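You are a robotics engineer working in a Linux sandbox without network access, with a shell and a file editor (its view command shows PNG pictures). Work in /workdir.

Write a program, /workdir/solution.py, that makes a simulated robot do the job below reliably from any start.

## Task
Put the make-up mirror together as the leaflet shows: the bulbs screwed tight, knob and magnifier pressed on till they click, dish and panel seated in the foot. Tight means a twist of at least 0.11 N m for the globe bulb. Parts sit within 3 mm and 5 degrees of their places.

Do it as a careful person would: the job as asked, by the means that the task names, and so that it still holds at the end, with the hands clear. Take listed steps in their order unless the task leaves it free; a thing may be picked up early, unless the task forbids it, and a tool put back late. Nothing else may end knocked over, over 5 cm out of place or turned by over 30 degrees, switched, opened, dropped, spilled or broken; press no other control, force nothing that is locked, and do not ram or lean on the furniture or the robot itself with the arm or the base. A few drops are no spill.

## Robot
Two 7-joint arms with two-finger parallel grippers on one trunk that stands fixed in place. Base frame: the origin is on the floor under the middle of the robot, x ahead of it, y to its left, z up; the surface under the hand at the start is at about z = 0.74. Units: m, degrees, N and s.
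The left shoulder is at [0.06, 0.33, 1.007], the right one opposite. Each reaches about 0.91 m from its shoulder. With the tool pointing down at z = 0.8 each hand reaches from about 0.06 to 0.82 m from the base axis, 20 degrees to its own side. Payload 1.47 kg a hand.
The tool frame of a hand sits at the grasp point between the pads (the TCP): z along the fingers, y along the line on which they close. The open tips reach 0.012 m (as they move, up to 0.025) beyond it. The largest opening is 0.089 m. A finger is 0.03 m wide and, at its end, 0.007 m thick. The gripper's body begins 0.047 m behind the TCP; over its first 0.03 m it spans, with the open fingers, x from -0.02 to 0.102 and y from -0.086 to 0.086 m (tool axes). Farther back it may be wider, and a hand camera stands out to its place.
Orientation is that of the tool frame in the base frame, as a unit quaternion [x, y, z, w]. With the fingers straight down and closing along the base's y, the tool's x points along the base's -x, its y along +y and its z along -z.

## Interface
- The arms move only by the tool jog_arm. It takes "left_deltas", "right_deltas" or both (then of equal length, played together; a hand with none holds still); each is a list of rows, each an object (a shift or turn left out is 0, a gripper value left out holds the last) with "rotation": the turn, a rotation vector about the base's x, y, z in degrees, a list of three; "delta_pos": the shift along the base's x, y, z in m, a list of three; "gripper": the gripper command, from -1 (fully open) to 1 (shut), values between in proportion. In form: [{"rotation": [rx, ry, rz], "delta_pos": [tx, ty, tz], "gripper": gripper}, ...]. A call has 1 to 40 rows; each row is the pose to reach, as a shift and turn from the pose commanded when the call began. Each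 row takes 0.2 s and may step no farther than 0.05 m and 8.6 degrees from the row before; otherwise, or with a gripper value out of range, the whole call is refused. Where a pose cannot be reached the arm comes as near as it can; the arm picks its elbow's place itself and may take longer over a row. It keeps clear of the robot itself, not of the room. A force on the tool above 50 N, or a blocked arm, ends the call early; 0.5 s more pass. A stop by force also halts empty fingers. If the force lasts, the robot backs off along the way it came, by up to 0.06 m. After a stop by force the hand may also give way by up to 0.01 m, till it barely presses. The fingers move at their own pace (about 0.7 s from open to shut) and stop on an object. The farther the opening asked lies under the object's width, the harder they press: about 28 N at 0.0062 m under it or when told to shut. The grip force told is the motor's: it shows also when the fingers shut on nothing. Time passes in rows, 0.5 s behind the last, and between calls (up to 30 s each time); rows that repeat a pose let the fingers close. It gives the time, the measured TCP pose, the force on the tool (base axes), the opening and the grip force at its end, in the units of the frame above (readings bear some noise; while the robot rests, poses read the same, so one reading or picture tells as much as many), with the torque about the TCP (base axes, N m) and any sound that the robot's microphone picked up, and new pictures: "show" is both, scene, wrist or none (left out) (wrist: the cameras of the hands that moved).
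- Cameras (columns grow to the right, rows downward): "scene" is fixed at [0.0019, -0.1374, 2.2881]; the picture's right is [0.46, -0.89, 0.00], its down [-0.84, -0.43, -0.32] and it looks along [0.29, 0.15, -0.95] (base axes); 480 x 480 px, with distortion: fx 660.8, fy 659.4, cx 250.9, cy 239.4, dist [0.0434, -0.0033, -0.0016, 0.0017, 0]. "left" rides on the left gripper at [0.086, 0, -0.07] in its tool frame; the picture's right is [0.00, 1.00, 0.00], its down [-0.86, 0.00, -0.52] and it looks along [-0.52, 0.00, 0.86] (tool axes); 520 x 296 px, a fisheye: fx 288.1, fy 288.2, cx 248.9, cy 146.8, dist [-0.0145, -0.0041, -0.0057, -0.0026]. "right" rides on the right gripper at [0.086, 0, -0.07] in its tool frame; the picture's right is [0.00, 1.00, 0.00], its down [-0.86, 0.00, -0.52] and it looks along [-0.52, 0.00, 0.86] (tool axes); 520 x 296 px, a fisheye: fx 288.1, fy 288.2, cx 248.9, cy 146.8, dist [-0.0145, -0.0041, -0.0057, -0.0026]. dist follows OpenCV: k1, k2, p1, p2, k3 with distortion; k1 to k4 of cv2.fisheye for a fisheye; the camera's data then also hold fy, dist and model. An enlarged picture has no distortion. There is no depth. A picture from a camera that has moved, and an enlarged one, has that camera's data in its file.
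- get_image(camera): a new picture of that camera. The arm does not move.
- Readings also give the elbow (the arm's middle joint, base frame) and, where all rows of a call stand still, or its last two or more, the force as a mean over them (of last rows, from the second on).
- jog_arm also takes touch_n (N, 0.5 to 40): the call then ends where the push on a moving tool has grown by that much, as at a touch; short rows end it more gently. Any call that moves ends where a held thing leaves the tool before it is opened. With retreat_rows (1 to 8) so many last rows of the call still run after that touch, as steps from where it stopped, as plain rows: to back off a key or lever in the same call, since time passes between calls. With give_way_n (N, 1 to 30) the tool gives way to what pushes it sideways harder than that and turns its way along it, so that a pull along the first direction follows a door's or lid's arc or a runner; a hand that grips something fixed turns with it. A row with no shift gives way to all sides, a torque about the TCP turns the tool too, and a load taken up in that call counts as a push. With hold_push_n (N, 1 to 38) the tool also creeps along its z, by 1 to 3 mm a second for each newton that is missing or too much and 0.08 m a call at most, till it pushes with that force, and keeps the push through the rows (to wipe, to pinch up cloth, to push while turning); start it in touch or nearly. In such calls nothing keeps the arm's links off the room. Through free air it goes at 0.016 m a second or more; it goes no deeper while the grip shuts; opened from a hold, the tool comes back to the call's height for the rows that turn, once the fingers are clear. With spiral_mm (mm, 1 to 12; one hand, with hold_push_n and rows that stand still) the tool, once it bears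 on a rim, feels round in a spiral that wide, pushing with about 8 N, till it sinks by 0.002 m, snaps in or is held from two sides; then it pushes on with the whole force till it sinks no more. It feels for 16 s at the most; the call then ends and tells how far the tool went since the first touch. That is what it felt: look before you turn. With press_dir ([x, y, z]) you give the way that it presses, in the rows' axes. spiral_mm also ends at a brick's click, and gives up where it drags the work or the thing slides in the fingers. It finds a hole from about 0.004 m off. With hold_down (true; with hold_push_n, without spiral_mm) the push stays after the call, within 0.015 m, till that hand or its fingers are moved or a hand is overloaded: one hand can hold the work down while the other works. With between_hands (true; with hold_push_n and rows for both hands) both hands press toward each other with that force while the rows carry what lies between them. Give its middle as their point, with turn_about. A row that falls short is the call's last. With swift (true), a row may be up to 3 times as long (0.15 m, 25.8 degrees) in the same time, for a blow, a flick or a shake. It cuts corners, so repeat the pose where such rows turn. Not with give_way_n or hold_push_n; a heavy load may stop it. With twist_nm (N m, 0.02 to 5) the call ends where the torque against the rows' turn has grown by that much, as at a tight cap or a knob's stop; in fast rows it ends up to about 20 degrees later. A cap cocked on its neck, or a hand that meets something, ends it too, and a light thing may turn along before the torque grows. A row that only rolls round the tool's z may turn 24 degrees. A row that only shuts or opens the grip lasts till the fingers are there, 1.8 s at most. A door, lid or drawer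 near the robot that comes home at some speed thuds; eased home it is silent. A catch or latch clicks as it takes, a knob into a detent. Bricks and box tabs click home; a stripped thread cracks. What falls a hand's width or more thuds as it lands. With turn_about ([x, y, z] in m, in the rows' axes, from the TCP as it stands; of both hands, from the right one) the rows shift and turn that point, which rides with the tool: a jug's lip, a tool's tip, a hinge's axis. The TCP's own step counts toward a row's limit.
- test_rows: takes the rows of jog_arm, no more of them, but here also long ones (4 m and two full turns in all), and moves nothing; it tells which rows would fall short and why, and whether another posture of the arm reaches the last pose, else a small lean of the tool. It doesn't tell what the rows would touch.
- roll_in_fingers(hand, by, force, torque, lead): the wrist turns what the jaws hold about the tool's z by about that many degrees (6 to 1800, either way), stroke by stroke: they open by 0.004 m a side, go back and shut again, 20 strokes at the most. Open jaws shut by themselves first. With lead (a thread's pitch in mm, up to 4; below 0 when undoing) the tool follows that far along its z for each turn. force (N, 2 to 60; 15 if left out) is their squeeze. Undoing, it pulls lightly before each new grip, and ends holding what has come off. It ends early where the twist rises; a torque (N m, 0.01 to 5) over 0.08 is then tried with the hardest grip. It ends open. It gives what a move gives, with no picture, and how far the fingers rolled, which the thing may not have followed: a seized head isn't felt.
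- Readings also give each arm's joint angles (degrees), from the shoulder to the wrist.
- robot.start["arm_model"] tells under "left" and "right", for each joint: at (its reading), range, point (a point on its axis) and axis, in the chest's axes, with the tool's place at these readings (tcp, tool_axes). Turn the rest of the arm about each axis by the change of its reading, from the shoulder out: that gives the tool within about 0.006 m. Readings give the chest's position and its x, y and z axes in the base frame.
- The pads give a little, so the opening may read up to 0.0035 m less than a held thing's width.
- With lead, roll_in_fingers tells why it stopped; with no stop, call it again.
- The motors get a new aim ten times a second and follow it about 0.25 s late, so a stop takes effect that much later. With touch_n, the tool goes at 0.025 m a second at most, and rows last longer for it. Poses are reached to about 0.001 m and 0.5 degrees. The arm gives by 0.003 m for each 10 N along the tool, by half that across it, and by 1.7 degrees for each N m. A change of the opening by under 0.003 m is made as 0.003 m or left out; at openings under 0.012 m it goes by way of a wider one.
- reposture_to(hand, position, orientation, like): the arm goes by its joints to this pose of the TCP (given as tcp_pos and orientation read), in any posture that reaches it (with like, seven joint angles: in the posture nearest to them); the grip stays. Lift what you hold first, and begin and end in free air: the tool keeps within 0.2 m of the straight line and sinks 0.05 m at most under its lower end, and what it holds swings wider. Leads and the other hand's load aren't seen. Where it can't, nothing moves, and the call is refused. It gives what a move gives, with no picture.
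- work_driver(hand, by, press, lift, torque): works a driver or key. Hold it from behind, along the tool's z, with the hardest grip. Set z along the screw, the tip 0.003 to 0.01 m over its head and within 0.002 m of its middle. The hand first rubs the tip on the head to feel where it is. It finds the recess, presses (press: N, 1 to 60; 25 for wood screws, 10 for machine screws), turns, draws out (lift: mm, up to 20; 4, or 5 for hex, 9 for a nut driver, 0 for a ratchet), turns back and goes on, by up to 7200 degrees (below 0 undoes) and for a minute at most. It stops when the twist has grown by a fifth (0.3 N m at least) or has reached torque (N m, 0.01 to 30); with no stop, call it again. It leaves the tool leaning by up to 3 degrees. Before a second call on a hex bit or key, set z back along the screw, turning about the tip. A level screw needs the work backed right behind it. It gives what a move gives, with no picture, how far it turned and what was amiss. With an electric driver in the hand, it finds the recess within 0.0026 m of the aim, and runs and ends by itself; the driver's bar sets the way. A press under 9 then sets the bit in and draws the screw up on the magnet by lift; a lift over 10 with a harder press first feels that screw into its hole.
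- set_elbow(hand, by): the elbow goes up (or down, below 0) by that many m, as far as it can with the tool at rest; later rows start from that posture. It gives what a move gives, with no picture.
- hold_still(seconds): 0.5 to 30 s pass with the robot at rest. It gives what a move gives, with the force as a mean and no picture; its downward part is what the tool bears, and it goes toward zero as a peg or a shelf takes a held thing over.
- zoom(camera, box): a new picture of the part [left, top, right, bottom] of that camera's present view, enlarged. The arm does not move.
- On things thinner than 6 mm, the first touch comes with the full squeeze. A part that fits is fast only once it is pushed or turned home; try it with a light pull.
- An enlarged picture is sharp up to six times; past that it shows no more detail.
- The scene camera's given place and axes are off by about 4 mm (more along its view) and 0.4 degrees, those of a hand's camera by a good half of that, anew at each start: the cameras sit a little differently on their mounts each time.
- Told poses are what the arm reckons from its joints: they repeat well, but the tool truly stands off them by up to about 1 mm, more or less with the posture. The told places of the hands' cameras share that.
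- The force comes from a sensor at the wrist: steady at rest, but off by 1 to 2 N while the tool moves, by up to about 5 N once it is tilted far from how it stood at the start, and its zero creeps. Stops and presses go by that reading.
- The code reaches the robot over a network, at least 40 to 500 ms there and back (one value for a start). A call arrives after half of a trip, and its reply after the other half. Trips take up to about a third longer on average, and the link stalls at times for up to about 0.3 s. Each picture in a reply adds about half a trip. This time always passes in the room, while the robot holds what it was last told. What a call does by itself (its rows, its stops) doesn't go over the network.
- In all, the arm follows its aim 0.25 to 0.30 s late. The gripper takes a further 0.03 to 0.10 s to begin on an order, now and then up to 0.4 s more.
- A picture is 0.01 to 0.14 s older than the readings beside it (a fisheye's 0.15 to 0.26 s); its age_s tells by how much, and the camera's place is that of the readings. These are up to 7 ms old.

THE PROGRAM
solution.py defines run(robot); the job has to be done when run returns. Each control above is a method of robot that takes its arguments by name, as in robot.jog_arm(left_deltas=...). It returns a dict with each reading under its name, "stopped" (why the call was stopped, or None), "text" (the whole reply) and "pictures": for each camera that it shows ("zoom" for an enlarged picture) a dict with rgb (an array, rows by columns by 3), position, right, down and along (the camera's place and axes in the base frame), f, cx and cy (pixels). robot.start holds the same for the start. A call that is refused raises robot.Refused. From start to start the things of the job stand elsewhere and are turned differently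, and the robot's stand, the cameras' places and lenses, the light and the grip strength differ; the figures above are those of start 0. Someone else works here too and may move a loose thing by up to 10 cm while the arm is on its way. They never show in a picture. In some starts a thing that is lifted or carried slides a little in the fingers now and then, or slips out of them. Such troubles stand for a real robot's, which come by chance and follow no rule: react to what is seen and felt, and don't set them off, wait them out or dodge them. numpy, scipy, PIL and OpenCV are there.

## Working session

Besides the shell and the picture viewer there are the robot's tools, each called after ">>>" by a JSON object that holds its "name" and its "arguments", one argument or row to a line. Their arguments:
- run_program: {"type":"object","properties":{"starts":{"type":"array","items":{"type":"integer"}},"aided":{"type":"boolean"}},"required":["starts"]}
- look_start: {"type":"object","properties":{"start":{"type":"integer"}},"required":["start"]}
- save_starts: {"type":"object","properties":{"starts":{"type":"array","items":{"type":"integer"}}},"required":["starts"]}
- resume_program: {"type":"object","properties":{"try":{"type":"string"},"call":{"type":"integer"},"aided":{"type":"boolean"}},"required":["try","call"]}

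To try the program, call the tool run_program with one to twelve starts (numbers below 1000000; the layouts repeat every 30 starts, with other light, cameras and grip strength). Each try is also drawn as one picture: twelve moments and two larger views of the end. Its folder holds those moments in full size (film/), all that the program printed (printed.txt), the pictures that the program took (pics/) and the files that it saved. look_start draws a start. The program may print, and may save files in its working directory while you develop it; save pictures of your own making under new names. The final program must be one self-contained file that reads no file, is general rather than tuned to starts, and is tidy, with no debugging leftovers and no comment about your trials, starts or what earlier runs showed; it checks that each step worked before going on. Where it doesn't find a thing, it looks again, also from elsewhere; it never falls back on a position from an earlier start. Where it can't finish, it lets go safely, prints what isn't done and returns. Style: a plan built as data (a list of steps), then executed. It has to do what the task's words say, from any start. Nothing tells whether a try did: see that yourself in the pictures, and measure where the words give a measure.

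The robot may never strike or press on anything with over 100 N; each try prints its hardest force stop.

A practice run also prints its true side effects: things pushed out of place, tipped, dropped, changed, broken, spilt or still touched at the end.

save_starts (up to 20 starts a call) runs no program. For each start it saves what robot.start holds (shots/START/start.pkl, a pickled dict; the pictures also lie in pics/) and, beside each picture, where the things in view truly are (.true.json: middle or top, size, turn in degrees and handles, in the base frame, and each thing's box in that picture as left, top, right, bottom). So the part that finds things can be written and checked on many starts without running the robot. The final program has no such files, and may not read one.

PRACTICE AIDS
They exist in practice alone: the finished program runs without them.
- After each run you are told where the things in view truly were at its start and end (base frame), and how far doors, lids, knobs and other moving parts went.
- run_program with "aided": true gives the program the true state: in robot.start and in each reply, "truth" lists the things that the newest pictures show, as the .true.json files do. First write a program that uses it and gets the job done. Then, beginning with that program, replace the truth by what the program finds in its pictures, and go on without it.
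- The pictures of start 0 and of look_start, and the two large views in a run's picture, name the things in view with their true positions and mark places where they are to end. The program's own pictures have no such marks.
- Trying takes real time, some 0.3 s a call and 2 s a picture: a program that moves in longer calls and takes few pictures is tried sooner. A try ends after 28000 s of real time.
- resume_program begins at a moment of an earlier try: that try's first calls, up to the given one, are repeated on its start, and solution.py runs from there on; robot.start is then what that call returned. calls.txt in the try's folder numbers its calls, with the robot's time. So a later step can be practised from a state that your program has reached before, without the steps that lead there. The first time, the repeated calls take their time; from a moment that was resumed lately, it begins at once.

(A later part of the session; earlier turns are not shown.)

```bash
cd /workdir/dev; sed -n 120,185p src/20_arm.py; cat src/30_view.py src/40_kinds.py
```

```text
        return q[np.unique(np.round(q, 1) + 0.0, axis=0, return_index=True)[1]]

    def link_balls(self, q):
        """Balls round the upper arm, elbow, forearm and wrist; the joints bulge outward."""
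        _, _, points, directions = self.forward(q)
        shoulder, elbow, wrist = points[0, [1, 3, 5]]
        at_shoulder, at_elbow, at_wrist = np.sign(shoulder[1]) * directions[0, [1, 3, 5]]
        along = unit(directions[0, 4] * (directions[0, 4] @ (wrist - elbow)))
        root, neck = wrist - 0.26 * along, wrist - 0.125 * along
        return np.vstack([
            balls_at(np.linspace(shoulder, points[0, 2], 5)[1:], 0.058),
            balls_at(np.linspace(shoulder - 0.09 * at_shoulder, (shoulder + elbow) / 2, 3), 0.06),
            balls_at(np.linspace(elbow, elbow + 0.085 * at_elbow, 3), 0.055),
            balls_at(np.linspace(elbow + 0.085 * at_elbow, root + 0.04 * at_elbow, 3)[1:], 0.052),
            balls_at(np.linspace(root, neck, 4), 0.052),
            balls_at(np.linspace(neck + 0.03 * at_wrist, wrist + 0.07 * at_wrist, 3), 0.042),
            balls_at(np.linspace(wrist, wrist + 0.035 * at_wrist, 2), 0.047)])


class Arm:
    """One arm: its readings, its camera and its moves."""

    def __init__(self, robot, side, room):
        self.robot, self.side, self.room = robot, side, room
        self.chain = Chain(robot.start, side)
        self.first_picture = robot.start["pictures"][side]
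        self.column = drum(0.07, (0, self.chain.points[0, 2]), self.chain.points[0, :2])
        self.wood = None                # the table's tints as this camera sees them
        self.lens = Pose()              # how the camera truly sits, against its told place
        self.held = None                # the thing that it carries
        self.width = 0.0                # how wide that is between the pads
        self.way_out = None             # the free pose from which it went in among things
        self.snaps = 0                  # how many catches it has heard
        self.still = True               # whether the robot has rested since it last moved
        self.chosen = None              # the end of the way that it chose last
        self.failed = []                # the ends of ways on which the present step has failed
        self.other = None
        self.read(robot.start)
        self.aim = self.pose            # the pose last commanded

    def read(self, reply):
        own = {key[len(self.side) + 1:]: value for key, value in reply.items()
               if key.startswith(self.side + "_")}
        self.pose = Pose(own["tcp_pos"], Rotation.from_quat(own["orientation"]).as_matrix())
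        self.q = np.radians(own["joint angles"])
        self.force, self.torque = np.array(own["wrist_force"]), np.array(own["torque"])
        self.opening = own["width"]

    def call(self, control, **arguments):
        try:
            reply = getattr(self.robot, control)(**arguments)
        except self.robot.Refused as refusal:
            raise Trouble(f"{control} was refused: {refusal}") from None
        if self.side + "_tcp_pos" in reply:
            self.read(reply)
            self.other.read(reply)
        self.still = self.other.still = control not in ("jog_arm", "reposture_to")
        self.snaps += "snap" in reply["text"].partition("heard:")[2]
        return reply

    def rest(self, seconds=0.5):
        return self.call("hold_still", seconds=seconds)

    # Straight moves.

    def play(self, rows, **options):
# ------------------------------------------------------------------------------- pictures

def project(picture, local):
    """Pixels of points given in the camera's frame."""
    x, y, z = np.moveaxis(np.asarray(local), -1, 0)
    if picture.get("model") == "fisheye":
        r = np.maximum(np.hypot(x, y), 1e-9)
        t = np.minimum(np.arctan2(r, z), 1.3)
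        scale = t * np.polyval([*picture["dist"][3::-1], 1], t * t) / r
    else:
        scale = 1 / np.maximum(z, 1e-6)
    return np.stack([picture["cx"] + picture["f"] * x * scale,
                     picture["cy"] + picture.get("fy", picture["f"]) * y * scale], axis=-1) - 0.5


def sample(image, pixels):
    """The image's values at pixels, given as an array of rows by columns by 2."""
    return cv2.remap(image, pixels.astype(np.float32), None, cv2.INTER_LINEAR,
                     borderMode=cv2.BORDER_REPLICATE)


def tints(rgb):
    """Lightness, blueness and greenness, on scales along which the light only shifts them."""
    r, g, b = np.moveaxis(np.log(rgb + 4), -1, 0)
    return np.stack([(r + g + b) / 3, b - r, g - (r + b) / 2], axis=-1)


def ramp(value, none, full):
    return np.clip((value - none) / (full - none), 0, 1)


COLOURS = {     # how well tints, taken against those of the table's wood, go with each colour
    "wood": lambda l, b, g: ramp(np.abs(b), 0.14, 0.08) * ramp(np.abs(g), 0.08, 0.04),
    "white": lambda l, b, g: (ramp(b + 0.2 * ramp(l, 0.45, 0.65), 0.05, 0.14) * ramp(b, 0.5, 0.38)
                              * ramp(l, -0.5, -0.15) * ramp(g, -0.14, -0.08)),
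    "blue": lambda l, b, g: ramp(b, 0.4, 0.55) * ramp(l, -1.1, -0.8),
    "pink": lambda l, b, g: ramp(g, -0.17, -0.3),
    "copper": lambda l, b, g: ramp(g, -0.03, -0.065) * ramp(g, -0.3, -0.2) * ramp(b, 0.1, 0.0),
    "dark": lambda l, b, g: ramp(l, -0.3, -0.7)}


class View:
    """A picture of a hand camera, with where it was taken from."""

    def __init__(self, picture, arm):
        self.picture, self.tool, self.opening = picture, arm.pose, arm.opening
        self.told = Pose(picture["position"], axes(picture["along"], np.array(picture["right"])))
        self.camera = self.told @ arm.lens
        self.rgb = picture["rgb"].astype(np.float32)
        self.screens = [solid.moved(arm.pose, 0.001) for solid in finger_solids(arm.opening)]
        self.wood = self.find_wood() if arm.wood is None else arm.wood
        light, blue, green = self.wood
        usual = np.exp(light + np.array([-blue / 2, green, blue / 2]) - green / 3)
        mix = np.array([[1 / 3, 1 / 3, 1 / 3], [-0.7, 0, 0.7], [-0.5, 1, -0.5]], np.float32)
        self.tones = (self.rgb / usual.astype(np.float32)) @ mix.T
        self.softened = {}

    def find_wood(self):
        """The tints of the table: the warmest colour that covers much of the picture."""
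        seen = tints(cv2.GaussianBlur(self.rgb, (0, 0), 2)).reshape(-1, 3)
        seen = seen[seen[:, 0] > np.percentile(seen[:, 0], 40)]
        return np.median(seen[np.abs(seen[:, 1] - np.percentile(seen[:, 1], 20)) < 0.05], axis=0)

    def pixels(self, points):
        return project(self.picture, self.camera.inv()(points))

    def density(self, points):
        """Pixels to a metre at these points."""
        return self.picture["f"] / np.linalg.norm(points - self.camera.p, axis=-1)

    def shows(self, points, screens=()):
        pixels, size = self.pixels(points), self.rgb.shape[1::-1]
        shown = ((pixels > 2) & (pixels < np.subtract(size, 3))).all(axis=1)
        rays = unit(points - self.camera.p)
        for solid in [*self.screens, *screens]:
            toward = solid.pose.p - self.camera.p
            behind = shown & ((rays @ toward) ** 2 > toward @ toward - solid.half @ solid.half)
            if behind.any():
                shown[behind] = ~solid.hides(points[behind], self.camera.p)
        return shown

    def soft(self, blur, layer="tones"):
        level = max(0, int(round(2 * np.log2(blur / 0.8))))
        if (layer, level) not in self.softened:
            self.softened[layer, level] = cv2.GaussianBlur(getattr(self, layer), (0, 0),
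                                                           0.8 * 2 ** (level / 2))
        return self.softened[layer, level]

    def colours(self, points, size):
        """Tints against the wood at a grid of points, each taken over a spot of that size."""
        soft = self.soft(size * self.density(points.mean(axis=(0, 1))), "rgb")
        return np.moveaxis(tints(sample(soft, self.pixels(points))) - self.wood, -1, 0)

    def edges_near(self, points, ways, reach, contrast):
        """For points on an expected edge: its normal in the picture, how far along the normal
        the likeliest true edge lies (pixels), how clear it is (0 to 1) and the width searched."""
        pixels = self.pixels(points)
        along = unit(self.pixels(points + 1e-4 * ways) - pixels + 1e-12)
        normals = along[:, ::-1] * [1, -1]
        density = float(np.median(self.density(points)))
        width = max(1.3, reach * density)
        blur = max(0.8, width / 5, 0.00025 * density)
        count = int(np.ceil(3 * width / blur)) + 3
        steps = 0.7 * blur * np.arange(-count, count + 1)
        across = pixels[:, None] + steps[:, None] * normals[:, None]
        profile = np.mean([sample(self.soft(blur), across + blur * side * along[:, None])
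                           for side in (-3, -1.5, 0, 1.5, 3)], axis=0)
        slope = np.linalg.norm((profile[:, 2:] - profile[:, :-2]) * contrast, axis=2)
        before, peak, after = slope[:, :-2], slope[:, 1:-1], slope[:, 2:]
        offsets = steps[2:-2] + 0.35 * blur * (before - after) / np.minimum(
            before - 2 * peak + after, -1e-6)
        clear = peak ** 2 / (peak ** 2 + 0.035 ** 2) * ((peak > before) & (peak >= after))
        likely = np.sqrt(peak) * clear * np.exp(-0.5 * (offsets / width) ** 2)
        best = np.arange(len(points)), likely.argmax(axis=1)
        return normals, np.clip(offsets[best], steps[0], steps[-1]), clear[best], width


class Sighting:
    """Where a thing was found, how much of its outline was in view and how much of it matched."""

    def __init__(self, pose, seen=0.0, matched=()):
        self.pose, self.seen = pose, seen
        self.match = sum(matched) / max(1, len(matched))
        self.evidence = sum(matched) - 0.45 * len(matched)


def fit(kind, guess, views, slack, reach=0.002, screens=()):
    """Moves the guess till the kind's outline lies on the edges in the views; slack is how far
    off the guess may be in its own axes (m and degrees), reach how far away edges are sought."""
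    slack = np.concatenate([slack[:3], np.radians(slack[3:])]) + 1e-7
    six, found = np.zeros(6), Sighting(guess)
    for width in np.geomspace(reach, max(0.0004, kind.cell / 5), 6):
        pose, rows, seen, matched = guess.nudged(six), [], [], []
        nearby = [guess.nudged(six + 1e-5 * e) for e in np.eye(6)]
        for view in views:
            points, ways = kind.outline(view, pose)
            own = np.ones(len(points), bool)
            for solid in kind.body:
                own &= ~solid.hides(points, pose.inv()(view.camera.p))
            shown = own & view.shows(pose(points), screens)
            if shown.sum() < 6:
                continue
            points, ways = points[shown], ways[shown] @ pose.R.T
            normals, offsets, clear, searched = view.edges_near(pose(points), ways, width,
                                                                kind.contrast)
            pixels = view.pixels(pose(points))
            slopes = np.stack([((view.pixels(other(points)) - pixels) * normals).sum(axis=1)
                               for other in nearby], axis=1) * 1e5
            rows.append(np.column_stack([slopes / searched, offsets / searched, clear]))
            seen.append(shown.sum() / own.sum())
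            matched += list(clear * (np.abs(offsets) < 1.3 * searched))
        if not rows:
            return Sighting(guess)
        rows, step = np.vstack(rows), np.zeros(6)
        slopes, offsets, clear = rows[:, :6], rows[:, 6], rows[:, 7]
        for spread in (1.0, 0.7, 0.5, 0.5):
            weights = 4 * clear / (1 + ((offsets - slopes @ step) / spread) ** 2)
            step = np.linalg.solve((slopes.T * weights) @ slopes + np.diag(slack ** -2),
                                   (slopes.T * weights) @ offsets - six / slack ** 2)
        six = six + step
        found = Sighting(guess.nudged(six), max(seen), matched)
    return found


@dataclass(eq=False)
class Kind:
    """A kind of thing. Its frame lies in the face that is looked at, with z out of it."""
    name: str
    body: list              # the solids that it fills
    marks: list             # the solids whose edges show in a picture
    colours: list           # rows of a colour, a weight (below 0: ruled out) and points in the face
    height: float = 0.0     # of its frame above what it lies on
    period: float = 360     # the turn after which it looks the same; 0 if it is round
    cell: float = 0.0015    # the grid on which it is searched
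    least: tuple = (0.55, 0.85)     # how well outline and colours have to match
    contrast: tuple = (1, 1, 1)     # the weights of lightness, blueness and greenness at its edges

    @property
    def small(self):
        return self.cell < 0.002

    def outline(self, view, pose):
        """Points on its edges and their directions, in its own frame."""
        eye = pose.inv()(view.camera.p)
        return map(np.vstack, zip(*[mark.outline(eye) for mark in self.marks]))

    def balls(self):
        """Points and balls that stand for its body when it is carried."""
        return np.vstack([balls_at(solid.pose.p, solid.half[0]) if solid.rounded == 3
                          else balls_at(solid.outline(1e3 * Z)[0][::2]) for solid in self.body])

    def colour_match(self, view, pose, screens=()):
        """From 0 to 1: how well the colours in the view go with the thing at that pose."""
        total, weights = 0.0, 1e-6
        for colour, weight, points in self.colours:
            points = pose(points)[view.shows(pose(points), screens)]
            if len(points):
                share = COLOURS[colour](*view.colours(points[None], self.cell / 2)).mean()
                total += abs(weight) * (share if weight > 0 else 1 - share)
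                weights += abs(weight)
        return total / weights

    def scan(self, view, plane, span, turns=180, count=3, screens=()):
        """The likeliest poses in a plane, up to span (m, in x and y) from its middle and up to
        turns degrees from its x axis."""
        points, ways = map(np.vstack, zip(*[mark.outline(1e3 * Z) for mark in self.marks]))
        keep = (np.abs(points[:, 2]) < 0.004) & (np.abs(ways[:, 2]) < 0.5)
        points, ways = points[keep], ways[keep]
        size = np.linalg.norm(np.vstack([points, *[c[2] for c in self.colours]]), axis=1).max()
        rim = int(size / self.cell) + 2
        xs, ys = (np.arange(-n, n + 1) * self.cell
                  for n in (np.multiply(span, np.ones(2)) / self.cell).astype(int) + rim)
        grid = plane(lattice(xs, ys, [0])).reshape(len(xs), len(ys), 3)
        shown = view.shows(grid.reshape(-1, 3), screens).reshape(len(xs), len(ys))
        if not shown.any():
            return []
        shown = cv2.erode(shown.astype(np.float32), np.ones((3, 3)))
        top = sample(view.soft(0.5 * self.cell * view.density(plane.p)), view.pixels(grid))
        slope = np.gradient(top, axis=0) + 1j * np.gradient(top, axis=1)
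        grain = (slope ** 2).sum(axis=2) / ((np.abs(slope) ** 2).sum(axis=2) + 0.03 ** 2)
        tint = view.colours(grid, self.cell / 2)
        layers = [(-grain.real, points, (ways[:, 0] + 1j * ways[:, 1]) ** 2),
                  (-grain.imag, points, (ways[:, 0] + 1j * ways[:, 1]) ** 2 / 1j)]
        layers += [(weight * (COLOURS[colour](*tint) - (weight < 0)), spots, None)
                   for colour, weight, spots in self.colours]
        layers = [(cv2.GaussianBlur((image * shown).astype(np.float32), (0, 0), 0.8), *rest)
                  for image, *rest in layers]
        step = np.degrees(2.2 * self.cell / size)
        half = min(turns, self.period / 2)
        yaws = np.linspace(-half, half, 2 * int(np.ceil(half / step)) + 1)
        scores = np.zeros((len(yaws), len(xs), len(ys)), np.float32)
        for score, yaw in zip(scores, yaws):
            for image, spots, phases in layers:
                kernel = np.zeros((2 * rim + 1,) * 2, np.float32)
                cells = np.round((spots @ turn(Z, yaw).T)[:, :2] / self.cell).astype(int) + rim
                values = 1 if phases is None else 1.5 * (phases * np.exp(2j * np.radians(yaw))).real
                np.add.at(kernel, tuple(cells.T), values / len(spots))
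                score += cv2.filter2D(image, -1, kernel, borderType=cv2.BORDER_CONSTANT)
        scores = scores[:, rim:-rim, rim:-rim]
        best = scores.max(axis=0)
        peaks = np.argwhere((best == maximum_filter(best, 7)) & (best > 0.4))
        peaks = sorted(peaks, key=lambda peak: -best[tuple(peak)])[:count]
        return [plane @ flat([xs[i + rim], ys[j + rim], 0], yaws[scores[:, i, j].argmax()])
                for i, j in peaks]

class OwnFingers(Kind):
    """The fingers that a hand camera sees, in the frame of the camera as it is told."""

    def outline(self, view, pose):
        (points, ways), hand = finger_edges(view.opening), view.told.inv() @ view.tool
        return hand(points), ways @ hand.R.T



# ------------------------------------------------------------------------------ the parts

TABLE = 0.74


def both(half):
    return -half, half


def spots(xs, ys):
    return lattice(xs, ys, [0])


def ring(radius):
    return circle(radius)[0][::2]


SLOT, RECESS, SHAFT = np.array([[0, 0.014, 0], [-0.036, -0.03, 0], [0.036, -0.03, 0]])
FOOT = Kind(
    "foot",
    [block(both(0.1), both(0.057), (-0.035, 0)), drum(0.003, (0, 0.009), SHAFT[:2])],
    [block(both(0.1), both(0.057)), block(both(0.0357), (0.0075, 0.0205)),
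     block((-0.063, -0.009), (-0.048, -0.012))],
    [("white", 0.7, np.vstack([spots(both(0.088), [-0.045, 0, 0.045]),
                               spots([-0.04, 0, 0.04], [0.032, 0.047]), spots([0.01], [-0.04])])),
     ("white", -0.3, spots(np.linspace(-0.028, 0.028, 5), [0.014]))],
    height=0.035, cell=0.004, least=(0.75, 0.8))

SOCKETS = spots(both(0.086), [-0.08, 0, 0.08])
PEG = np.array([0.026, -0.07, 0])
TAB_END = np.array([0, -0.148, -0.009])
PANEL = Kind(
    "panel",
    [block(both(0.11), both(0.12), (-0.018, 0)), block(both(0.035), (-0.148, -0.12), (-0.015, -0.003))],
    [block(both(0.11), both(0.12)), block(both(0.062), both(0.106)),
     block(both(0.035), (-0.148, -0.11), (-0.003, -0.003)),
     *[drum(0.0132, at=socket[:2]) for socket in SOCKETS]],
    [("white", 0.7, spots([-0.1, -0.072, 0.072, 0.1], [-0.11, -0.05, -0.03, 0.03, 0.05, 0.11])),
     ("white", -0.3, SOCKETS), ("copper", 0.1, spots([-0.025, 0, 0.025], [-0.14]))],
    height=0.048, cell=0.005, least=(0.72, 0.75))
FOAM = Kind("foam", [block(both(0.07), both(0.09), (-0.048, -0.018))], [], [])

HOLES = spots([-0.062, 0, 0.062], [0.015, 0.072])
TRAY = Kind(
    "tray",
    [block(both(0.082), (-0.0035, 0.0905), (-0.017, 0)),
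     block(both(0.115), both(0.1075), (-0.017, -0.013)),
     *[block(both(0.115), (s * 0.1035, s * 0.1075), (-0.017, 0.001)) for s in (-1, 1)],
     *[block((s * 0.111, s * 0.115), both(0.1075), (-0.017, 0.001)) for s in (-1, 1)]],
    [block(both(0.111), both(0.1035), (0.001, 0.001)), block(both(0.082), (-0.0035, 0.0905)),
     *[drum(0.0065, at=hole[:2]) for hole in HOLES]],
    [("blue", 0.7, np.vstack([spots(both(0.103), np.linspace(-0.09, 0.09, 6)),
                              spots(np.linspace(-0.07, 0.07, 5), [-0.095, -0.025])])),
     ("blue", -0.3, spots([-0.07, -0.03, 0.03, 0.07], [0.01, 0.045, 0.08]))],
    height=0.017, cell=0.004, least=(0.5, 0.8))

KNOB = Kind("knob", [drum(0.0124, (-0.017, -0.001)), drum(0.0115, (-0.001, 0))],
            [drum(0.0115), drum(0.0122, (-0.017, -0.001), rims=[-1])],
            [("copper", 0.6, np.vstack([ring(0.004), ring(0.009)])), ("pink", -0.2, ring(0.016)),
             ("white", -0.2, ring(0.004))], height=0.017, period=0, least=(0.4, 0.85))
DISH = Kind("dish", [block(both(0.0255), both(0.0165), (-0.0235, -0.0006))],
            [block(both(0.02555), both(0.01655), (-0.0235, -0.0006)),
             block(both(0.0234), both(0.0145), (-0.0006, -0.0006))],
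            [("pink", 1.0, spots(np.linspace(-0.022, 0.022, 5), [-0.013, 0, 0.013]))],
            height=0.024, period=180, least=(0.45, 0.85), contrast=(0.3, 0.3, 2.5))
MAGNIFIER = Kind("magnifier", [drum(0.0258, (-0.014, -0.001))],
                 [drum(0.023), drum(0.0258, (-0.014, -0.001))],
                 [("dark", 0.6, ring(0.0247)), ("wood", -0.2, ring(0.012)),
                  ("blue", -0.2, ring(0.012))], height=0.014, period=0, least=(0.6, 0.68))
GLOBE = Kind("bulb", [ball(0.0165)], [ball(0.0165)],
             [("white", 0.7, np.vstack([ring(0.004), ring(0.011)])), ("white", -0.3, ring(0.024))],
             height=0.0165, period=0, least=(0.5, 0.91))
BULB = Kind(    # its z runs from the middle of the globe to the thread
    "bulb",
    [ball(0.0165), drum(0.0122, (0.008, 0.0116)), drum(0.0112, (0.011, 0.0142)),
     drum(0.0105, (0.014, 0.0219)), drum(0.0054, (0.0219, 0.0298)), drum(0.0027, (0.0298, 0.0326))],
    [ball(0.0165), Spindle((0.0098, 0.0133), (0.011, 0.0124), (0.015, 0.011), (0.0215, 0.0105)),
     drum(0.0105, (0.0219, 0.0219)), Spindle((0.0232, 0.0054), (0.0298, 0.0054), (0.0326, 0.0027)),
     drum(0.0027, (0.0326, 0.0326))],
    [("white", 0.7, np.vstack([ring(0.007) + z * Z for z in (0.017, 0.02)])),
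     ("wood", -0.15, ring(0.003) + 0.027 * Z), ("blue", -0.15, ring(0.003) + 0.027 * Z)],
    height=0.0165, period=0)
LEANING = Pose(R=turn(X, -28))
LEAFLET = Kind(
    "leaflet", [block(both(0.222), (0.001, 0.19), (0, 0.3)).moved(LEANING)],
    [block(both(0.21), (0, 0)),
     *[block((x, x), (0, 0), (0, 0.15)).moved(LEANING) for x in both(0.21)]],
    [("white", 0.5, spots(np.linspace(-0.2, 0.2, 21), [0.007, 0.014])),
     ("wood", 0.3, spots(np.linspace(-0.2, 0.2, 21), [-0.012, -0.024])),
     ("wood", 0.2, spots([-0.245, -0.225, 0.225, 0.245], [-0.005, 0.008]))],
    cell=0.004, least=(0.72, 0.85))
```

```bash
cd /workdir/dev; cat src/50_room.py src/60_looking.py
```

```text
# ------------------------------------------------------------------------------- the room

ON_SHAFT = Pose(SHAFT + 0.018 * Z)                      # seats in the foot's frame
IN_RECESS = Pose(RECESS + 0.017 * Z)
IN_SLOT = Pose([0, 0.005, 0.121], axes(-Y, X))
ON_PEG = Pose(PEG + 0.014 * Z)                          # in the panel's frame
THREAD_DOWN = axes(-Z, X)
STANDING = 0.0225                                       # of a globe's middle above the holder


class Thing:
    """A thing in the room. Where a hand or another thing carries it, it goes along with that."""

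    def __init__(self, kind):
        self.kind, self.name = kind, kind.name
        self.carrier = self.local = None
        self.lost = True
        self.home = False       # whether it is fast in its place on the mirror
        self.turned = 0.0       # how far a bulb has been screwed in
        self.lay = None         # its pose when it was picked up
        self.snaps = 0          # how many catches had been heard before it was put on

    @property
    def pose(self):
        return self.local if self.carrier is None else self.carrier.pose @ self.local

    def put(self, pose, carrier=None):
        self.local = pose if carrier is None else carrier.pose.inv() @ pose
        self.carrier, self.lost = carrier, False

    def lose(self):
        self.put(self.pose)
        self.lost = True

    def solids(self, grown=0.0):
        return [] if self.lost else [solid.moved(self.pose, grown) for solid in self.kind.body]

    def corners(self, margin=0.012):
        """The corners of a box round it, for framing a picture."""
        points = self.pose(self.kind.balls()[:, :3])
        margin += 0.015 * (self.kind is BULB)
        return lattice(*zip(points.min(axis=0) - margin, points.max(axis=0) + margin))


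class Room:
    """What is known of the table and the things on it, and how to find them in pictures."""

    def __init__(self):
        kinds = TRAY, PANEL, FOOT, LEAFLET, KNOB, DISH, MAGNIFIER, *[BULB] * 6
        self.things = [Thing(kind) for kind in kinds]
        self.tray, self.panel, self.foot, self.leaflet = self.things[:4]
        self.knob, self.dish, self.magnifier, *self.bulbs = self.things[4:]
        self.foam = Thing(FOAM)
        self.wall = -0.5        # the y of the wall on the right

    def missing(self):
        return [thing for thing in self.things if thing.lost]

    def bodies(self, skip=(), grown=0.0):
        return [solid for thing in (*self.things, self.foam) if thing not in skip
                for solid in thing.solids(grown)]

    def solids(self, skip=()):
        """All that an arm has to keep clear of, with allowance for what is not found yet."""
        back = 0.75 if self.tray.lost else self.tray.pose.p[0] + 0.36
        top = TABLE + 0.058 * any(thing.local is None for thing in self.things)
        fixed = [block((0.2, 1.5), (-1, 1.2), (0, top)), block((back, 2), (-1, 1.2), (0, 2)),
                 block((-0.5, 1.5), (-1.5, self.wall), (0, 2))]
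        if self.leaflet.lost:
            fixed.append(block((back - 0.16, 2), (-0.25, 0.45), (0, 1.01)))
        return fixed + self.bodies(skip)

    def clearances(self, thing, poses, skip=()):
        """How near the thing would come to any other at each of these poses."""
        skip = [thing, *skip, *[other for other in self.things if other.carrier is thing]]
        solids, own = self.bodies(skip), thing.kind.balls()
        points = np.vstack([carried(other.pose, other.kind.balls()) for other in self.things
                            if other not in skip and not other.lost])
        return np.array([min(gap(carried(pose, own), solids),
                             gap(carried(pose.inv(), points), thing.kind.body)) for pose in poses])

    def floor_at(self, point):
        """The height of what a small thing would lie on there."""
        column = lattice([point[0]], [point[1]], np.arange(TABLE + 0.0475, TABLE, -0.001))
        solids = self.tray.solids()[:2] + self.foam.solids() + self.foot.solids()[:1]
        return max([z + 0.0005 for solid in solids for z in column[solid.distance(column) < 0, 2]],
                   default=TABLE)

    def loose(self):
        """The small parts that lie about."""
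        return [thing for thing in self.things if thing.kind.small
                and not (thing.lost or thing.carrier or self.stands(thing))]

    def neighbours(self, thing):
        """The small parts that lie near a thing, the nearest first."""
        near = {other: distance(other.pose.p, thing.pose.p) for other in self.loose()}
        return [other for other in sorted(near, key=near.get) if 0 < near[other] < 0.1]

    def holes(self):
        """Where the middles of the globes are when bulbs stand in the holder."""
        return self.tray.pose(HOLES + STANDING * Z)

    def stands(self, bulb):
        return np.linalg.norm(self.holes() - bulb.pose.p, axis=1).min() < 0.007

    def set_down(self, kind, pose, view):
        """Slides a guess along the line of sight till it rests on what is under it."""
        ray = pose.p - view.camera.p

        def at(height):
            return pose.shifted(ray * (height - pose.p[2]) / ray[2])

        if kind is GLOBE:
            standing = at(self.holes()[0, 2])
            if np.linalg.norm(self.holes() - standing.p, axis=1).min() < 0.007:
                return standing
        return at((self.floor_at(pose.p) if kind.small else TABLE) + kind.height)

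    def identify(self, thing, view, around, span, screens, expected=False):
        """The pose of a thing that lies within span of a place in the view, or None. Where it
        is expected, the hand may hide more of it and shade its colours."""
        kind = GLOBE if thing.kind is BULB else thing.kind
        facing, turns = (-90, 40) if kind is LEAFLET else (0, 30 if kind is TRAY else 180)
        slack = [0.005, 0.005, 0, 0, 0, 5 if kind.period else 0]
        guesses, good = kind.scan(view, flat(around, facing), span, turns, 4, screens), []
        if kind is LEAFLET:     # only its sides tell where along its lower edge it stands
            guesses = [guess @ Pose(by * X) for guess in guesses[:2]
                       for by in np.arange(-0.096, 0.1, 0.008)]
        if expected:
            guesses.append(flat(thing.pose.p, azimuth_of(thing.pose.x)))
        for guess in guesses:
            found = fit(kind, self.set_down(kind, guess, view), [view], slack, 0.003, screens)
            colours = kind.colour_match(view, found.pose, screens)
            colours += expected * 5 * max(0.0, found.match - kind.least[0])
            if (found.seen > (0.3 if expected else 0.7 if kind is LEAFLET else 0.55) and colours > kind.least[1]
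                    and found.match > kind.least[0] * (0.85 if expected else 1)):
                good.append(found)
        if not good:
            return None
        pose = max(good, key=lambda found: found.evidence).pose
        return Pose(pose.p, THREAD_DOWN) if kind is GLOBE else pose

    def orient(self, bulb, before, views, screens):
        """Finds which way the thread of a lying bulb points, and tells whether it is a bulb at
        all; before is how it was last seen."""
        slack = [0.003, 0.003, 0.008 if len(views) > 1 else 0, 0, 0, 0]
        middle = fit(GLOBE, Pose(bulb.pose.p), views, slack, 0.003, screens).pose.p
        guesses = [Pose(middle, before)]
        for rise in (0, -19, -50, -85):
            if middle[2] + 0.0325 * heading(0, rise)[2] > self.floor_at(middle) - 0.003:
                around = [Pose(middle, axes(heading(azimuth, rise), heading(azimuth + 90)))
                          for azimuth in range(0, 360, 12)]
                around.sort(key=lambda pose: -sum(BULB.colour_match(view, pose) for view in views))
                guesses += around[:5]
        slack = [0.002, 0.002, 0.002, 8, 8, 0]
        found = max((fit(BULB, guess, views, slack, 0.002, screens) for guess in guesses),
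                    key=lambda found: found.evidence)
        bulb.put(Pose(middle, found.pose.R))
        return found.match > 0.55

    def find_wall(self, view):
        """The table ends at the wall on the right: sees how far its wood goes."""
        xs, ys = self.tray.pose.p[0] + np.linspace(-0.1, 0.1, 21), np.arange(-0.44, -0.7, -0.005)
        grid = lattice(xs, ys, [TABLE])
        wood = COLOURS["wood"](*view.colours(grid.reshape(len(xs), len(ys), 3), 0.003))
        wood = (wood * view.shows(grid).reshape(wood.shape)).mean(axis=0) > 0.4
        self.wall = min(self.wall, ys[np.argmin(wood)] + 0.012)

# -------------------------------------------------------------------------------- looking

VIEWPOINTS = [      # the hand, where its camera goes and what it looks at
    ("left", (0.33, 0.36), (0.44, 0.36)), ("right", (0.33, -0.2), (0.45, -0.2)),
    ("left", (0.38, 0.24), (0.64, 0.14)), ("right", (0.48, -0.2), (0.58, -0.22)),
    ("right", (0.36, 0.04), (0.48, 0.08)), ("right", (0.25, -0.26), (0.3, -0.3)),
    ("left", (0.45, 0.4), (0.58, 0.36)), ("right", (0.5, -0.05), (0.7, 0.0)),
    ("right", (0.45, -0.3), (0.62, -0.38)), ("right", (0.27, 0.0), (0.3, 0.08))]
EYE_LEVEL = 1.16


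class Job:
    """The two arms, the room and how far the work has come."""

    def __init__(self, robot):
        self.room = Room()
        self.left, self.right = (Arm(robot, side, self.room) for side in ("left", "right"))
        self.left.other, self.right.other = self.right, self.left
        self.work_place = None      # where the foot is to stand
        self.foot_placed = False    # whether it has been stood there
        self.steadied = False       # whether the left hand holds the mirror by its top
        self.unloaded = None        # the force that this hand read before it took hold
        self.in_socket = {}         # the bulb that each socket has taken
        reach = np.vstack([self.right.chain.link_balls(self.right.q),
                           carried(self.right.pose, self.right.balls())])
        self.room.wall = min(self.room.wall, (reach[:, 1] - reach[:, 3]).min() - 0.012)

    def screens(self, arm, thing):
        """What may stand between this arm's camera and the thing."""
        carried_along = [other for other in self.room.things if other.carrier is thing]
        low = [self.room.foam, self.room.tray]
        return (self.room.bodies([thing, *low, *carried_along], 0.002) + arm.other.solids()
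                + [solid for other in carried_along for solid in other.solids(0.001)])

    def look(self, arm, thing, earlier=()):
        """Finds a lying thing again in an enlarged picture of where it should be."""
        view, screens, before = arm.view(thing.corners()), self.screens(arm, thing), thing.pose
        pose = self.room.identify(thing, view, before.p, 0.012, screens, expected=True)
        if pose:
            turns = np.arange(0, 360, thing.kind.period or 360)
            thing.put(min((pose @ flat((0, 0, 0), by) for by in turns),
                          key=lambda option: angle_between(option.x, before.x)))
        if not pose or thing.kind is BULB and not (
                self.room.stands(thing) or self.room.orient(thing, before.R, [*earlier, view], screens)):
            thing.lose()
            raise Trouble(f"the {thing.name} is not where it was")
        return view

    def sight(self, arm, thing, views, slack, drifts=()):
        """The best fit of a thing that is held or mounted: where it is thought to be, unless a
        wider search, also from places to which it may have drifted, matches clearly better."""
        screens = self.screens(arm, thing)
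        close = fit(thing.kind, thing.pose, views, slack, 0.001, screens)
        wide = max((fit(thing.kind, guess, views, slack, max(slack[:3]), screens)
                    for guess in (thing.pose, *drifts)), key=lambda found: found.evidence)
        return wide if wide.match > close.match + 0.04 else close

    def measure(self, arm, thing, views, slack, drifts=()):
        """Corrects the pose of a thing that is held or mounted, from pictures."""
        found = self.sight(arm, thing, views, slack, drifts)
        if found.match < 0.5:
            if thing in (self.room.foot, self.room.tray):
                thing.lose()
            raise Trouble(f"the {thing.name} is not seen clearly")
        thing.put(found.pose, thing.carrier)

    def align(self, arm, thing, view):
        """Shifts a view's camera till the thing shows where it is thought to be, so that whatever
        is measured in this view is right against that thing."""
        found = self.sight(arm, thing, [view], [0.003, 0.003, 0.003, 0.3, 0.3, 1])
        if found.match < 0.5:
            raise Trouble(f"the {thing.name} is not seen clearly")
        view.camera = thing.pose @ found.pose.inv() @ view.camera
        return view

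    def confirm(self, arm, thing):
        """Makes sure that a part sits where it has been put."""
        found = self.sight(arm, thing, [arm.view(thing.corners())], [0.003, 0.003, 0.001, 1, 1, 2])
        if found.match < 0.45 or distance(found.pose.p, thing.pose.p) > 0.004:
            thing.lose()
            raise Trouble(f"the {thing.name} does not sit in its place")

    def check_hand(self, arm):
        """Makes sure that the hand still holds its thing, and sees how that sits in it."""
        thing = arm.held
        if not arm.holds():
            raise Trouble(f"the {thing.name} has left the fingers")
        pose, across = thing.pose, arm.pose.y
        drifts = [pose.shifted(-by * Z) for by in (0.005, 0.01)]
        drifts += [pose.turned(across, by, pose.p) for by in (-12, 12)]
        slack = [0.003, 0.003, 0.003, 4, 4, 2 * bool(thing.kind.period)]
        self.measure(arm, thing, [arm.view(thing.corners())], slack, drifts)


def search(job):
    """Looks from one place after another till nothing is missing."""
    room = job.room
    near = [("left" if thing is room.panel else "right", thing.pose.p[:2] - [0.1, 0], thing.pose.p[:2])
            for thing in room.missing() if thing.local]
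    for side, place, target in near + VIEWPOINTS:
        arm = getattr(job, side)
        if not room.missing() or side == "left" and (job.steadied or arm.held):
            continue
        if abs(place[1] - arm.other.pose.p[1]) < 0.36 and not (job.steadied or arm.other.held):
            arm.other.park()
        try:
            arm.aim_camera(np.array([*target, TABLE]),
                           [(30 * np.hypot(x, y), np.array([place[0] + x, place[1] + y, EYE_LEVEL]))
                            for x, y in ((0, 0), (-0.08, 0), (0, -0.1), (0, 0.1), (-0.1, -0.15))])
        except NoRoom:
            continue
        if arm.wood is None:
            arm.calibrate()
            arm.wood = arm.view().wood
        view = arm.view()
        if arm is job.right and not room.tray.lost:
            room.tray.put(room.identify(room.tray, view, room.tray.pose.p, 0.1, job.screens(arm, room.tray))
                          or room.tray.pose)
        take_stock(job, arm, view, target)
        if arm is job.right and not room.tray.lost:
            room.find_wall(view)
    names = [thing.name for thing in room.missing()]
    if names:
        for thing in room.loose():      # one of them may have been taken for another
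            thing.lose()
        raise Trouble("not found: " + ", ".join(names))


def look_over(job, thing):
    """Looks at a lying part from aside, and at what lies round it, since bulbs roll."""
    arm, middle = job.right, thing.pose.p
    across = azimuth_of(thing.pose.z) + 90 if thing.kind is BULB else 180
    arm.aim_camera(middle, [(abs(off) / 40 + (rise - 55) / 15 * (thing.kind is BULB),
                             middle + 0.24 * heading(across + side + off, rise))
                            for side, off, rise in product((0, 180), (0, 35, -35), (55, 75))],
                   range(0, 360, 45))
    whole = arm.view()
    for other in job.room.neighbours(thing):
        if whole.shows(other.corners(0)).mean() > 0.7:
            with suppress(Trouble):
                job.look(arm, other)
    take_stock(job, arm, whole, middle[:2])
    if job.room.missing():
        raise Trouble(f"the {job.room.missing()[0].name} is not where it was")
    return job.look(arm, thing)


def take_stock(job, arm, view, target):
    """Finds as many of the missing things as show in a picture; small ones may also have come
    to lie on the foot or on the panel's rest."""
    room, absent = job.room, set()
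    for thing in room.missing():
        kind, screens = thing.kind, job.screens(arm, thing)
        if kind in absent or kind.small and (room.tray.lost or arm is job.left):
            continue
        areas = [([*target, TABLE + kind.height + 0.012 * (kind is BULB)],
                  (0.42, 0.3) if kind is LEAFLET else (0.25, 0.32))]
        areas += [([*base.pose.p[:2], room.floor_at(base.pose.p) + kind.height], 0.1)
                  for base in (room.foot, room.foam) if kind.small and thing.local and not base.lost]
        pose = next(filter(None, (room.identify(thing, view, *area, screens) for area in areas)), None)
        if pose:
            thing.put(pose)
            if kind.small and not (kind is BULB and room.stands(thing)):
                with suppress(Trouble):
                    job.look(arm, thing)
        if thing.lost:
            absent.add(kind)
    if room.foam.lost and not room.panel.lost:
        room.foam.put(room.panel.pose)
```

```bash
cd /workdir/dev; cat src/70_handling.py src/90_plan.py
```

```text
# ------------------------------------------------------------------------------- handling

WIDTHS = {KNOB: 0.025, DISH: 0.034, MAGNIFIER: 0.052, BULB: 0.033}


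def corrected(job, arm, target, pose, earlier=()):
    """Looks at the target once more and returns the pose, planned for it, as it has to be now."""
    planned = target.pose
    job.look(arm, target, earlier)
    now, is_round = target.pose, not target.kind.period
    if not is_near(planned, now, 0.005, 15 if is_round else 4):
        raise Trouble(f"the {target.name} lies otherwise than it did")
    return pose.shifted(now.p - planned.p) if is_round else now @ planned.inv() @ pose


def reach(arm, goal, thing):
    """Feels its way to the goal, on which nothing is to be met."""
    arm.aim = arm.pose
    if arm.touch(goal.p - arm.pose.p, 5) and distance(goal.p, arm.pose.p) > 0.002:
        raise Trouble(f"the fingers met something on their way to the {thing.name}")


def close_on(arm, thing, near, grip, width):
    """Goes on from the near pose to the grip and takes hold of the thing there."""
    arm.settle_at(grip.shifted(near))
    reach(arm, grip, thing)
    try:
        arm.grip(width)
    except Trouble:
        thing.lose()
        raise
    thing.lay = thing.pose
    arm.take_over(thing)


def take(job, thing, grips, earlier=()):
    """Picks a small part up with the right hand, in the best of the ways that grips offers."""
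    arm = job.right
    widths = [WIDTHS[thing.kind]] + [0.052] * (thing.kind is DISH)
    for width, spare in product(widths, (0.014, 0.007)):
        try:
            _, near, grip = arm.go(grips(job, thing, width), width + spare, [thing])
        except NoRoom:
            continue
        reach(arm, near, thing)
        close_on(arm, thing, near.p - grip.p, corrected(job, arm, thing, grip, earlier), width)
        arm.shift(0.02 * Z, step=0.01)
        return arm.withdraw()
    raise NoRoom(f"there is no room to grip the {thing.name}")


def fetch(job, thing, grips):
    """Picks a small part up; lays its neighbours aside first if they leave no room."""
    earlier = [] if job.room.stands(thing) else [look_over(job, thing)]
    for neighbour in job.room.neighbours(thing):
        try:
            return take(job, thing, grips, earlier)
        except NoRoom:
            with suppress(NoRoom):
                take(job, neighbour, steep_grips if neighbour.kind is BULB else flat_grips)
        if job.right.held:
            lay_down(job)
    take(job, thing, grips, earlier)


def lay_down(job):
    """Lays what the right hand holds on a free part of the table, tilted as it lay; a bulb with
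    room for the hand behind its globe."""
    arm, room, thing = job.right, job.room, job.right.held
    job.check_hand(arm)
    places = [Pose([*room.tray.pose.p[:2] + (x, y), TABLE + thing.kind.height + 0.001],
                   turn(Z, by) @ thing.lay.R)
              for x, y, by in product(np.arange(-0.06, 0.22, 0.03), np.arange(-0.26, 0.02, 0.03),
                                      range(0, 360, 45))]
    options, hand, solids = [], hand_balls(0.047), room.solids([thing])
    for place, free in zip(places, room.clearances(thing, places)):
        grip = place @ thing.local.inv()
        later = leaning_grip(place, max(20, angle_between(place.z, -Z) - 36), 1, 0.006)
        if free > 0.012 and place.p[1] > room.wall + 0.1:
            cramped = thing.kind is BULB and gap(carried(later, hand), solids[1:]) < 0.008
            options.append((100 * max(0.0, 0.045 - free) + 5 * cramped, [grip.shifted(0.04 * Z), grip]))
    grip = arm.go(options)[-1]
    arm.settle_at(grip.shifted(0.006 * Z))
    arm.touch(-0.009 * Z, 2.5, step=0.001)
    arm.release()
    arm.withdraw()


def way_in(grip, back=None):
    """The poses by which a grip is reached: to look from, to feel on from, and the grip."""
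    back = -grip.z if back is None else back
    return [grip.shifted(0.065 * back), grip.shifted(0.03 * back), grip]


def flat_grips(job, thing, width):
    """Grips from above, the deeper and the more central the better."""
    if thing.kind is DISH:
        azimuths = azimuth_of(thing.pose.x) + np.array([0, 180]) + 90 * (width > 0.04)
    else:
        azimuths = range(0, 360, 15)
    deepest = {KNOB: 0.0125, DISH: 0.014, MAGNIFIER: 0.0105}[thing.kind]
    for azimuth, less, aside, across in product(azimuths, (0, 0.003, 0.0055),
                                                (0, 0.005, -0.005, 0.01, -0.01), (0, 0.002, -0.002)):
        offset = Pose([aside, across, deepest - less - fingertip(width)])
        yield (400 * less + 4e4 * aside ** 2 + 800 * abs(across),
               way_in(Pose(thing.pose.p, axes(-Z, heading(azimuth))) @ offset))


def upright_grips(job, bulb, width):
    """Grips of a standing bulb along its axis, or leaning a little where it is cramped."""
    for azimuth, lean in product(range(0, 360, 15), (0, 7, -7, 14, -14)):
        R = turn(heading(azimuth + 90), lean) @ axes(-Z, heading(azimuth))
        yield 0.3 * abs(lean), way_in(Pose(bulb.pose.p, R) @ Pose(-GLOBE_IN_HAND))


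def leaning_grip(bulb, lean, side, low, swing=0, roll=0):
    """A grip of a lying bulb from behind its globe, near the lower corner of the pads."""
    azimuth = azimuth_of(bulb.z)
    R = (turn(Z, swing) @ turn(heading(azimuth), roll)
         @ axes(heading(azimuth, lean - 90), side * heading(azimuth, lean)))
    return Pose(bulb.p, R) @ Pose([side * low, 0, -0.014 - low / 2])


def into_holder(room, in_hand, drops=(0.003,)):
    """The ways to stand a bulb that sits so in the hand into a free hole of the holder; it is let
    go so far above its rest as one of the drops says."""
    taken = [bulb.pose.p for bulb in room.bulbs if not bulb.carrier]
    for hole, azimuth, drop in product(room.holes(), range(0, 360, 30), drops):
        if all(distance(hole, middle) > 0.02 for middle in taken):
            grip = Pose(hole + drop * Z, axes(-Z, heading(azimuth))) @ in_hand.inv()
            near_mirror = max(0.0, 0.1 - gap(balls_at(hole), room.panel.solids(), 0.1))
            yield (40 * near_mirror + 700 * drop,
                   [grip.shifted(0.04 * Z), grip.shifted(-0.02 * grip.z), grip])


def leaning_grips(job, bulb, width):
    """Grips of a lying bulb from which it can be stood into the holder."""
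    tilt = angle_between(bulb.pose.z, -Z)
    hand, solids = hand_balls(width + 0.007), job.room.solids([bulb])
    for (off_axis, side), low, swing, roll in product(
            ((0, 1), (20, 1), (30, 1), (38, 1), (45, 1), (20, -1), (40, -1), (50, -1), (58, -1)),
            (0.003, 0.006, 0.009), (0, 13, -13), (0, 15, -15)):
        grip = leaning_grip(bulb.pose, tilt - off_axis, side, low, swing, roll)
        if (tilt - off_axis > -10 and gap(carried(grip, hand), solids, 0.002) > 0.001
                and any(gap(carried(poses[-1], hand), solids, 0.003) > 0.002
                        for _, poses in into_holder(job.room, grip.inv() @ bulb.pose))):
            cost = 0.04 * off_axis + (side < 0) + 0.05 * (abs(swing) + abs(roll)) + 150 * low
            yield cost, way_in(grip, unit(Z - grip.z))


def steep_grips(job, bulb, width):
    """Steep grips of a lying bulb, only good for laying it down elsewhere. Rolled and shallow,
    they keep one finger above a rim beside the bulb."""
    for lean, side, low, swing, roll, less in product(
            (0, 15, -15, -30), (1, -1), (0.003, 0.009), (0, 13, -13), (0, 15, -15, 24, -24), (0, 1)):
        grip = leaning_grip(bulb.pose, lean, side, low, swing, roll)
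        grip = grip.shifted(-less * (0.007 - low / 2) * grip.z)
        yield 0.03 * (abs(lean) + abs(swing) + abs(roll)) + 100 * low + 2 * less, way_in(grip)


def stand_up(job, bulb):
    """Moves a lying bulb into the holder, where it can be gripped along its axis."""
    arm, room, tray = job.right, job.room, job.room.tray
    try:
        if arm.held is not bulb:
            take(job, bulb, leaning_grips, [look_over(job, bulb)])
        job.check_hand(arm)
        _, behind, grip = arm.go(into_holder(room, bulb.local, (0.003, 0.006)))
    except NoRoom:
        if arm.held is not bulb:
            fetch(job, bulb, steep_grips)
        return lay_down(job)
    seat = tray.pose.inv() @ grip @ bulb.local
    job.measure(arm, tray, [arm.view()], [0.004, 0.004, 0, 0, 0, 2])
    job.check_hand(arm)
    if insert(arm, tray.pose @ seat, -Z, STANDING + 0.01 - seat.p[2], 2.5) > 0.003:
        raise Trouble("the bulb does not go into the holder")
    arm.release(by=0.007)
    arm.line(behind, step=0.01)
    arm.withdraw()
    bulb.put(Pose(tray.pose([*seat.p[:2], STANDING]), THREAD_DOWN))


def insert(arm, seat, way, lead, force):
    """Feeds what the hand holds into a seat whose mouth lies lead before it. If it sticks there,
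    pushes harder and then feels round for the mouth. Returns by how much it stays short."""
    def short():
        return (seat.p - arm.held.pose.p) @ way

    def feed():
        arm.touch((short() + 0.003) * way, force, step=0.001 + lead / 30)

    arm.settle_at((seat @ arm.held.local.inv()).shifted(-(lead + 0.004) * way))
    free = arm.force
    feed()
    if short() > 0.0015:
        arm.push(8, rows=int(5 + 400 * lead), press_dir=way.tolist())
        if short() > max(0.0025, 0.6 * lead):
            arm.push(9, rows=3, spiral_mm=4, press_dir=way.tolist())
        arm.bear(free - 3 * way, 2.0)
        if short() > 0.004:
            feed()
    return short()

# ------------------------------------------------------------------------------- the plan

@dataclass
class Step:
    name: str
    action: callable
    arguments: tuple = ()


PLAN = [
    Step("find the parts", search),
    Step("stand the foot facing the robot", place_foot),
    Step("put the knob on its shaft", put_on_foot, ("knob", ON_SHAFT, 0.008, 0.002)),
    Step("press the knob till it clicks", press_home, ("knob",)),
    Step("seat the dish", put_on_foot, ("dish", IN_RECESS, 0.007, 0.0)),
    Step("seat the panel", seat_panel),
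    Step("steady the mirror", steady),
    *[Step(f"screw in bulb {i + 1}", fit_bulb, (socket,)) for i, socket in enumerate((2, 5, 1, 4, 0, 3))],
    Step("put the magnifier on its peg", put_on_peg),
    Step("press the magnifier till it clicks", press_home, ("magnifier",)),
    Step("take the hands away", clear_hands)]
ATTEMPTS = 8


def free_hands(job):
    """Notes what has left the fingers, and brings the hands back into free air."""
    job.right.rest()
    for arm in (job.right, job.left)[:2 - job.steadied]:
        if arm.held and not arm.holds():
            arm.held.lose()
            arm.held = None
        if not arm.held and arm.holds():
            arm.release()
        arm.withdraw()


def put_down(job):
    for arm in (job.right, job.left):
        if arm.held is job.room.foot:
            set_foot_down(arm, arm.held.pose)
        elif arm.held is job.room.panel:
            lay_panel_back(job)
        elif arm.held:
            lay_down(job)


def recover(job):
    """After a trouble: frees the hands and looks for what is missing or may have moved."""
    free_hands(job)
    search(job)
    foot = job.room.foot
    if job.steadied:
        if not job.right.held:
            steady(job)
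    elif job.foot_placed and foot.carrier is not job.room.panel:
        if foot.carrier or not is_near(foot.pose, job.work_place, 0.02, 8):
            place_foot(job)


def attempt(job, step):
    """Does a step; after a trouble it tries again, and then prefers other ways."""
    arms = job.left, job.right
    for arm in arms:
        arm.failed = []
    for trial in range(ATTEMPTS):
        try:
            if trial:
                recover(job)
            step.action(job, *step.arguments)
            return True
        except Trouble as trouble:
            print(f"{step.name}: {trouble}")
            for arm in arms:
                arm.failed += [arm.chosen] * bool(arm.chosen)
                arm.chosen = None
    return False


def give_up(job):
    """Puts down whatever the hands hold and takes them away."""
    for action in (free_hands, put_down, clear_hands):
        with suppress(Trouble):
            action(job)


def run(robot):
    job = Job(robot)
    for number, step in enumerate(PLAN):
        if not attempt(job, step):
            give_up(job)
            print("Not done: " + "; ".join(step.name for step in PLAN[number:-1]))
            return
    print("The mirror is put together.")
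```

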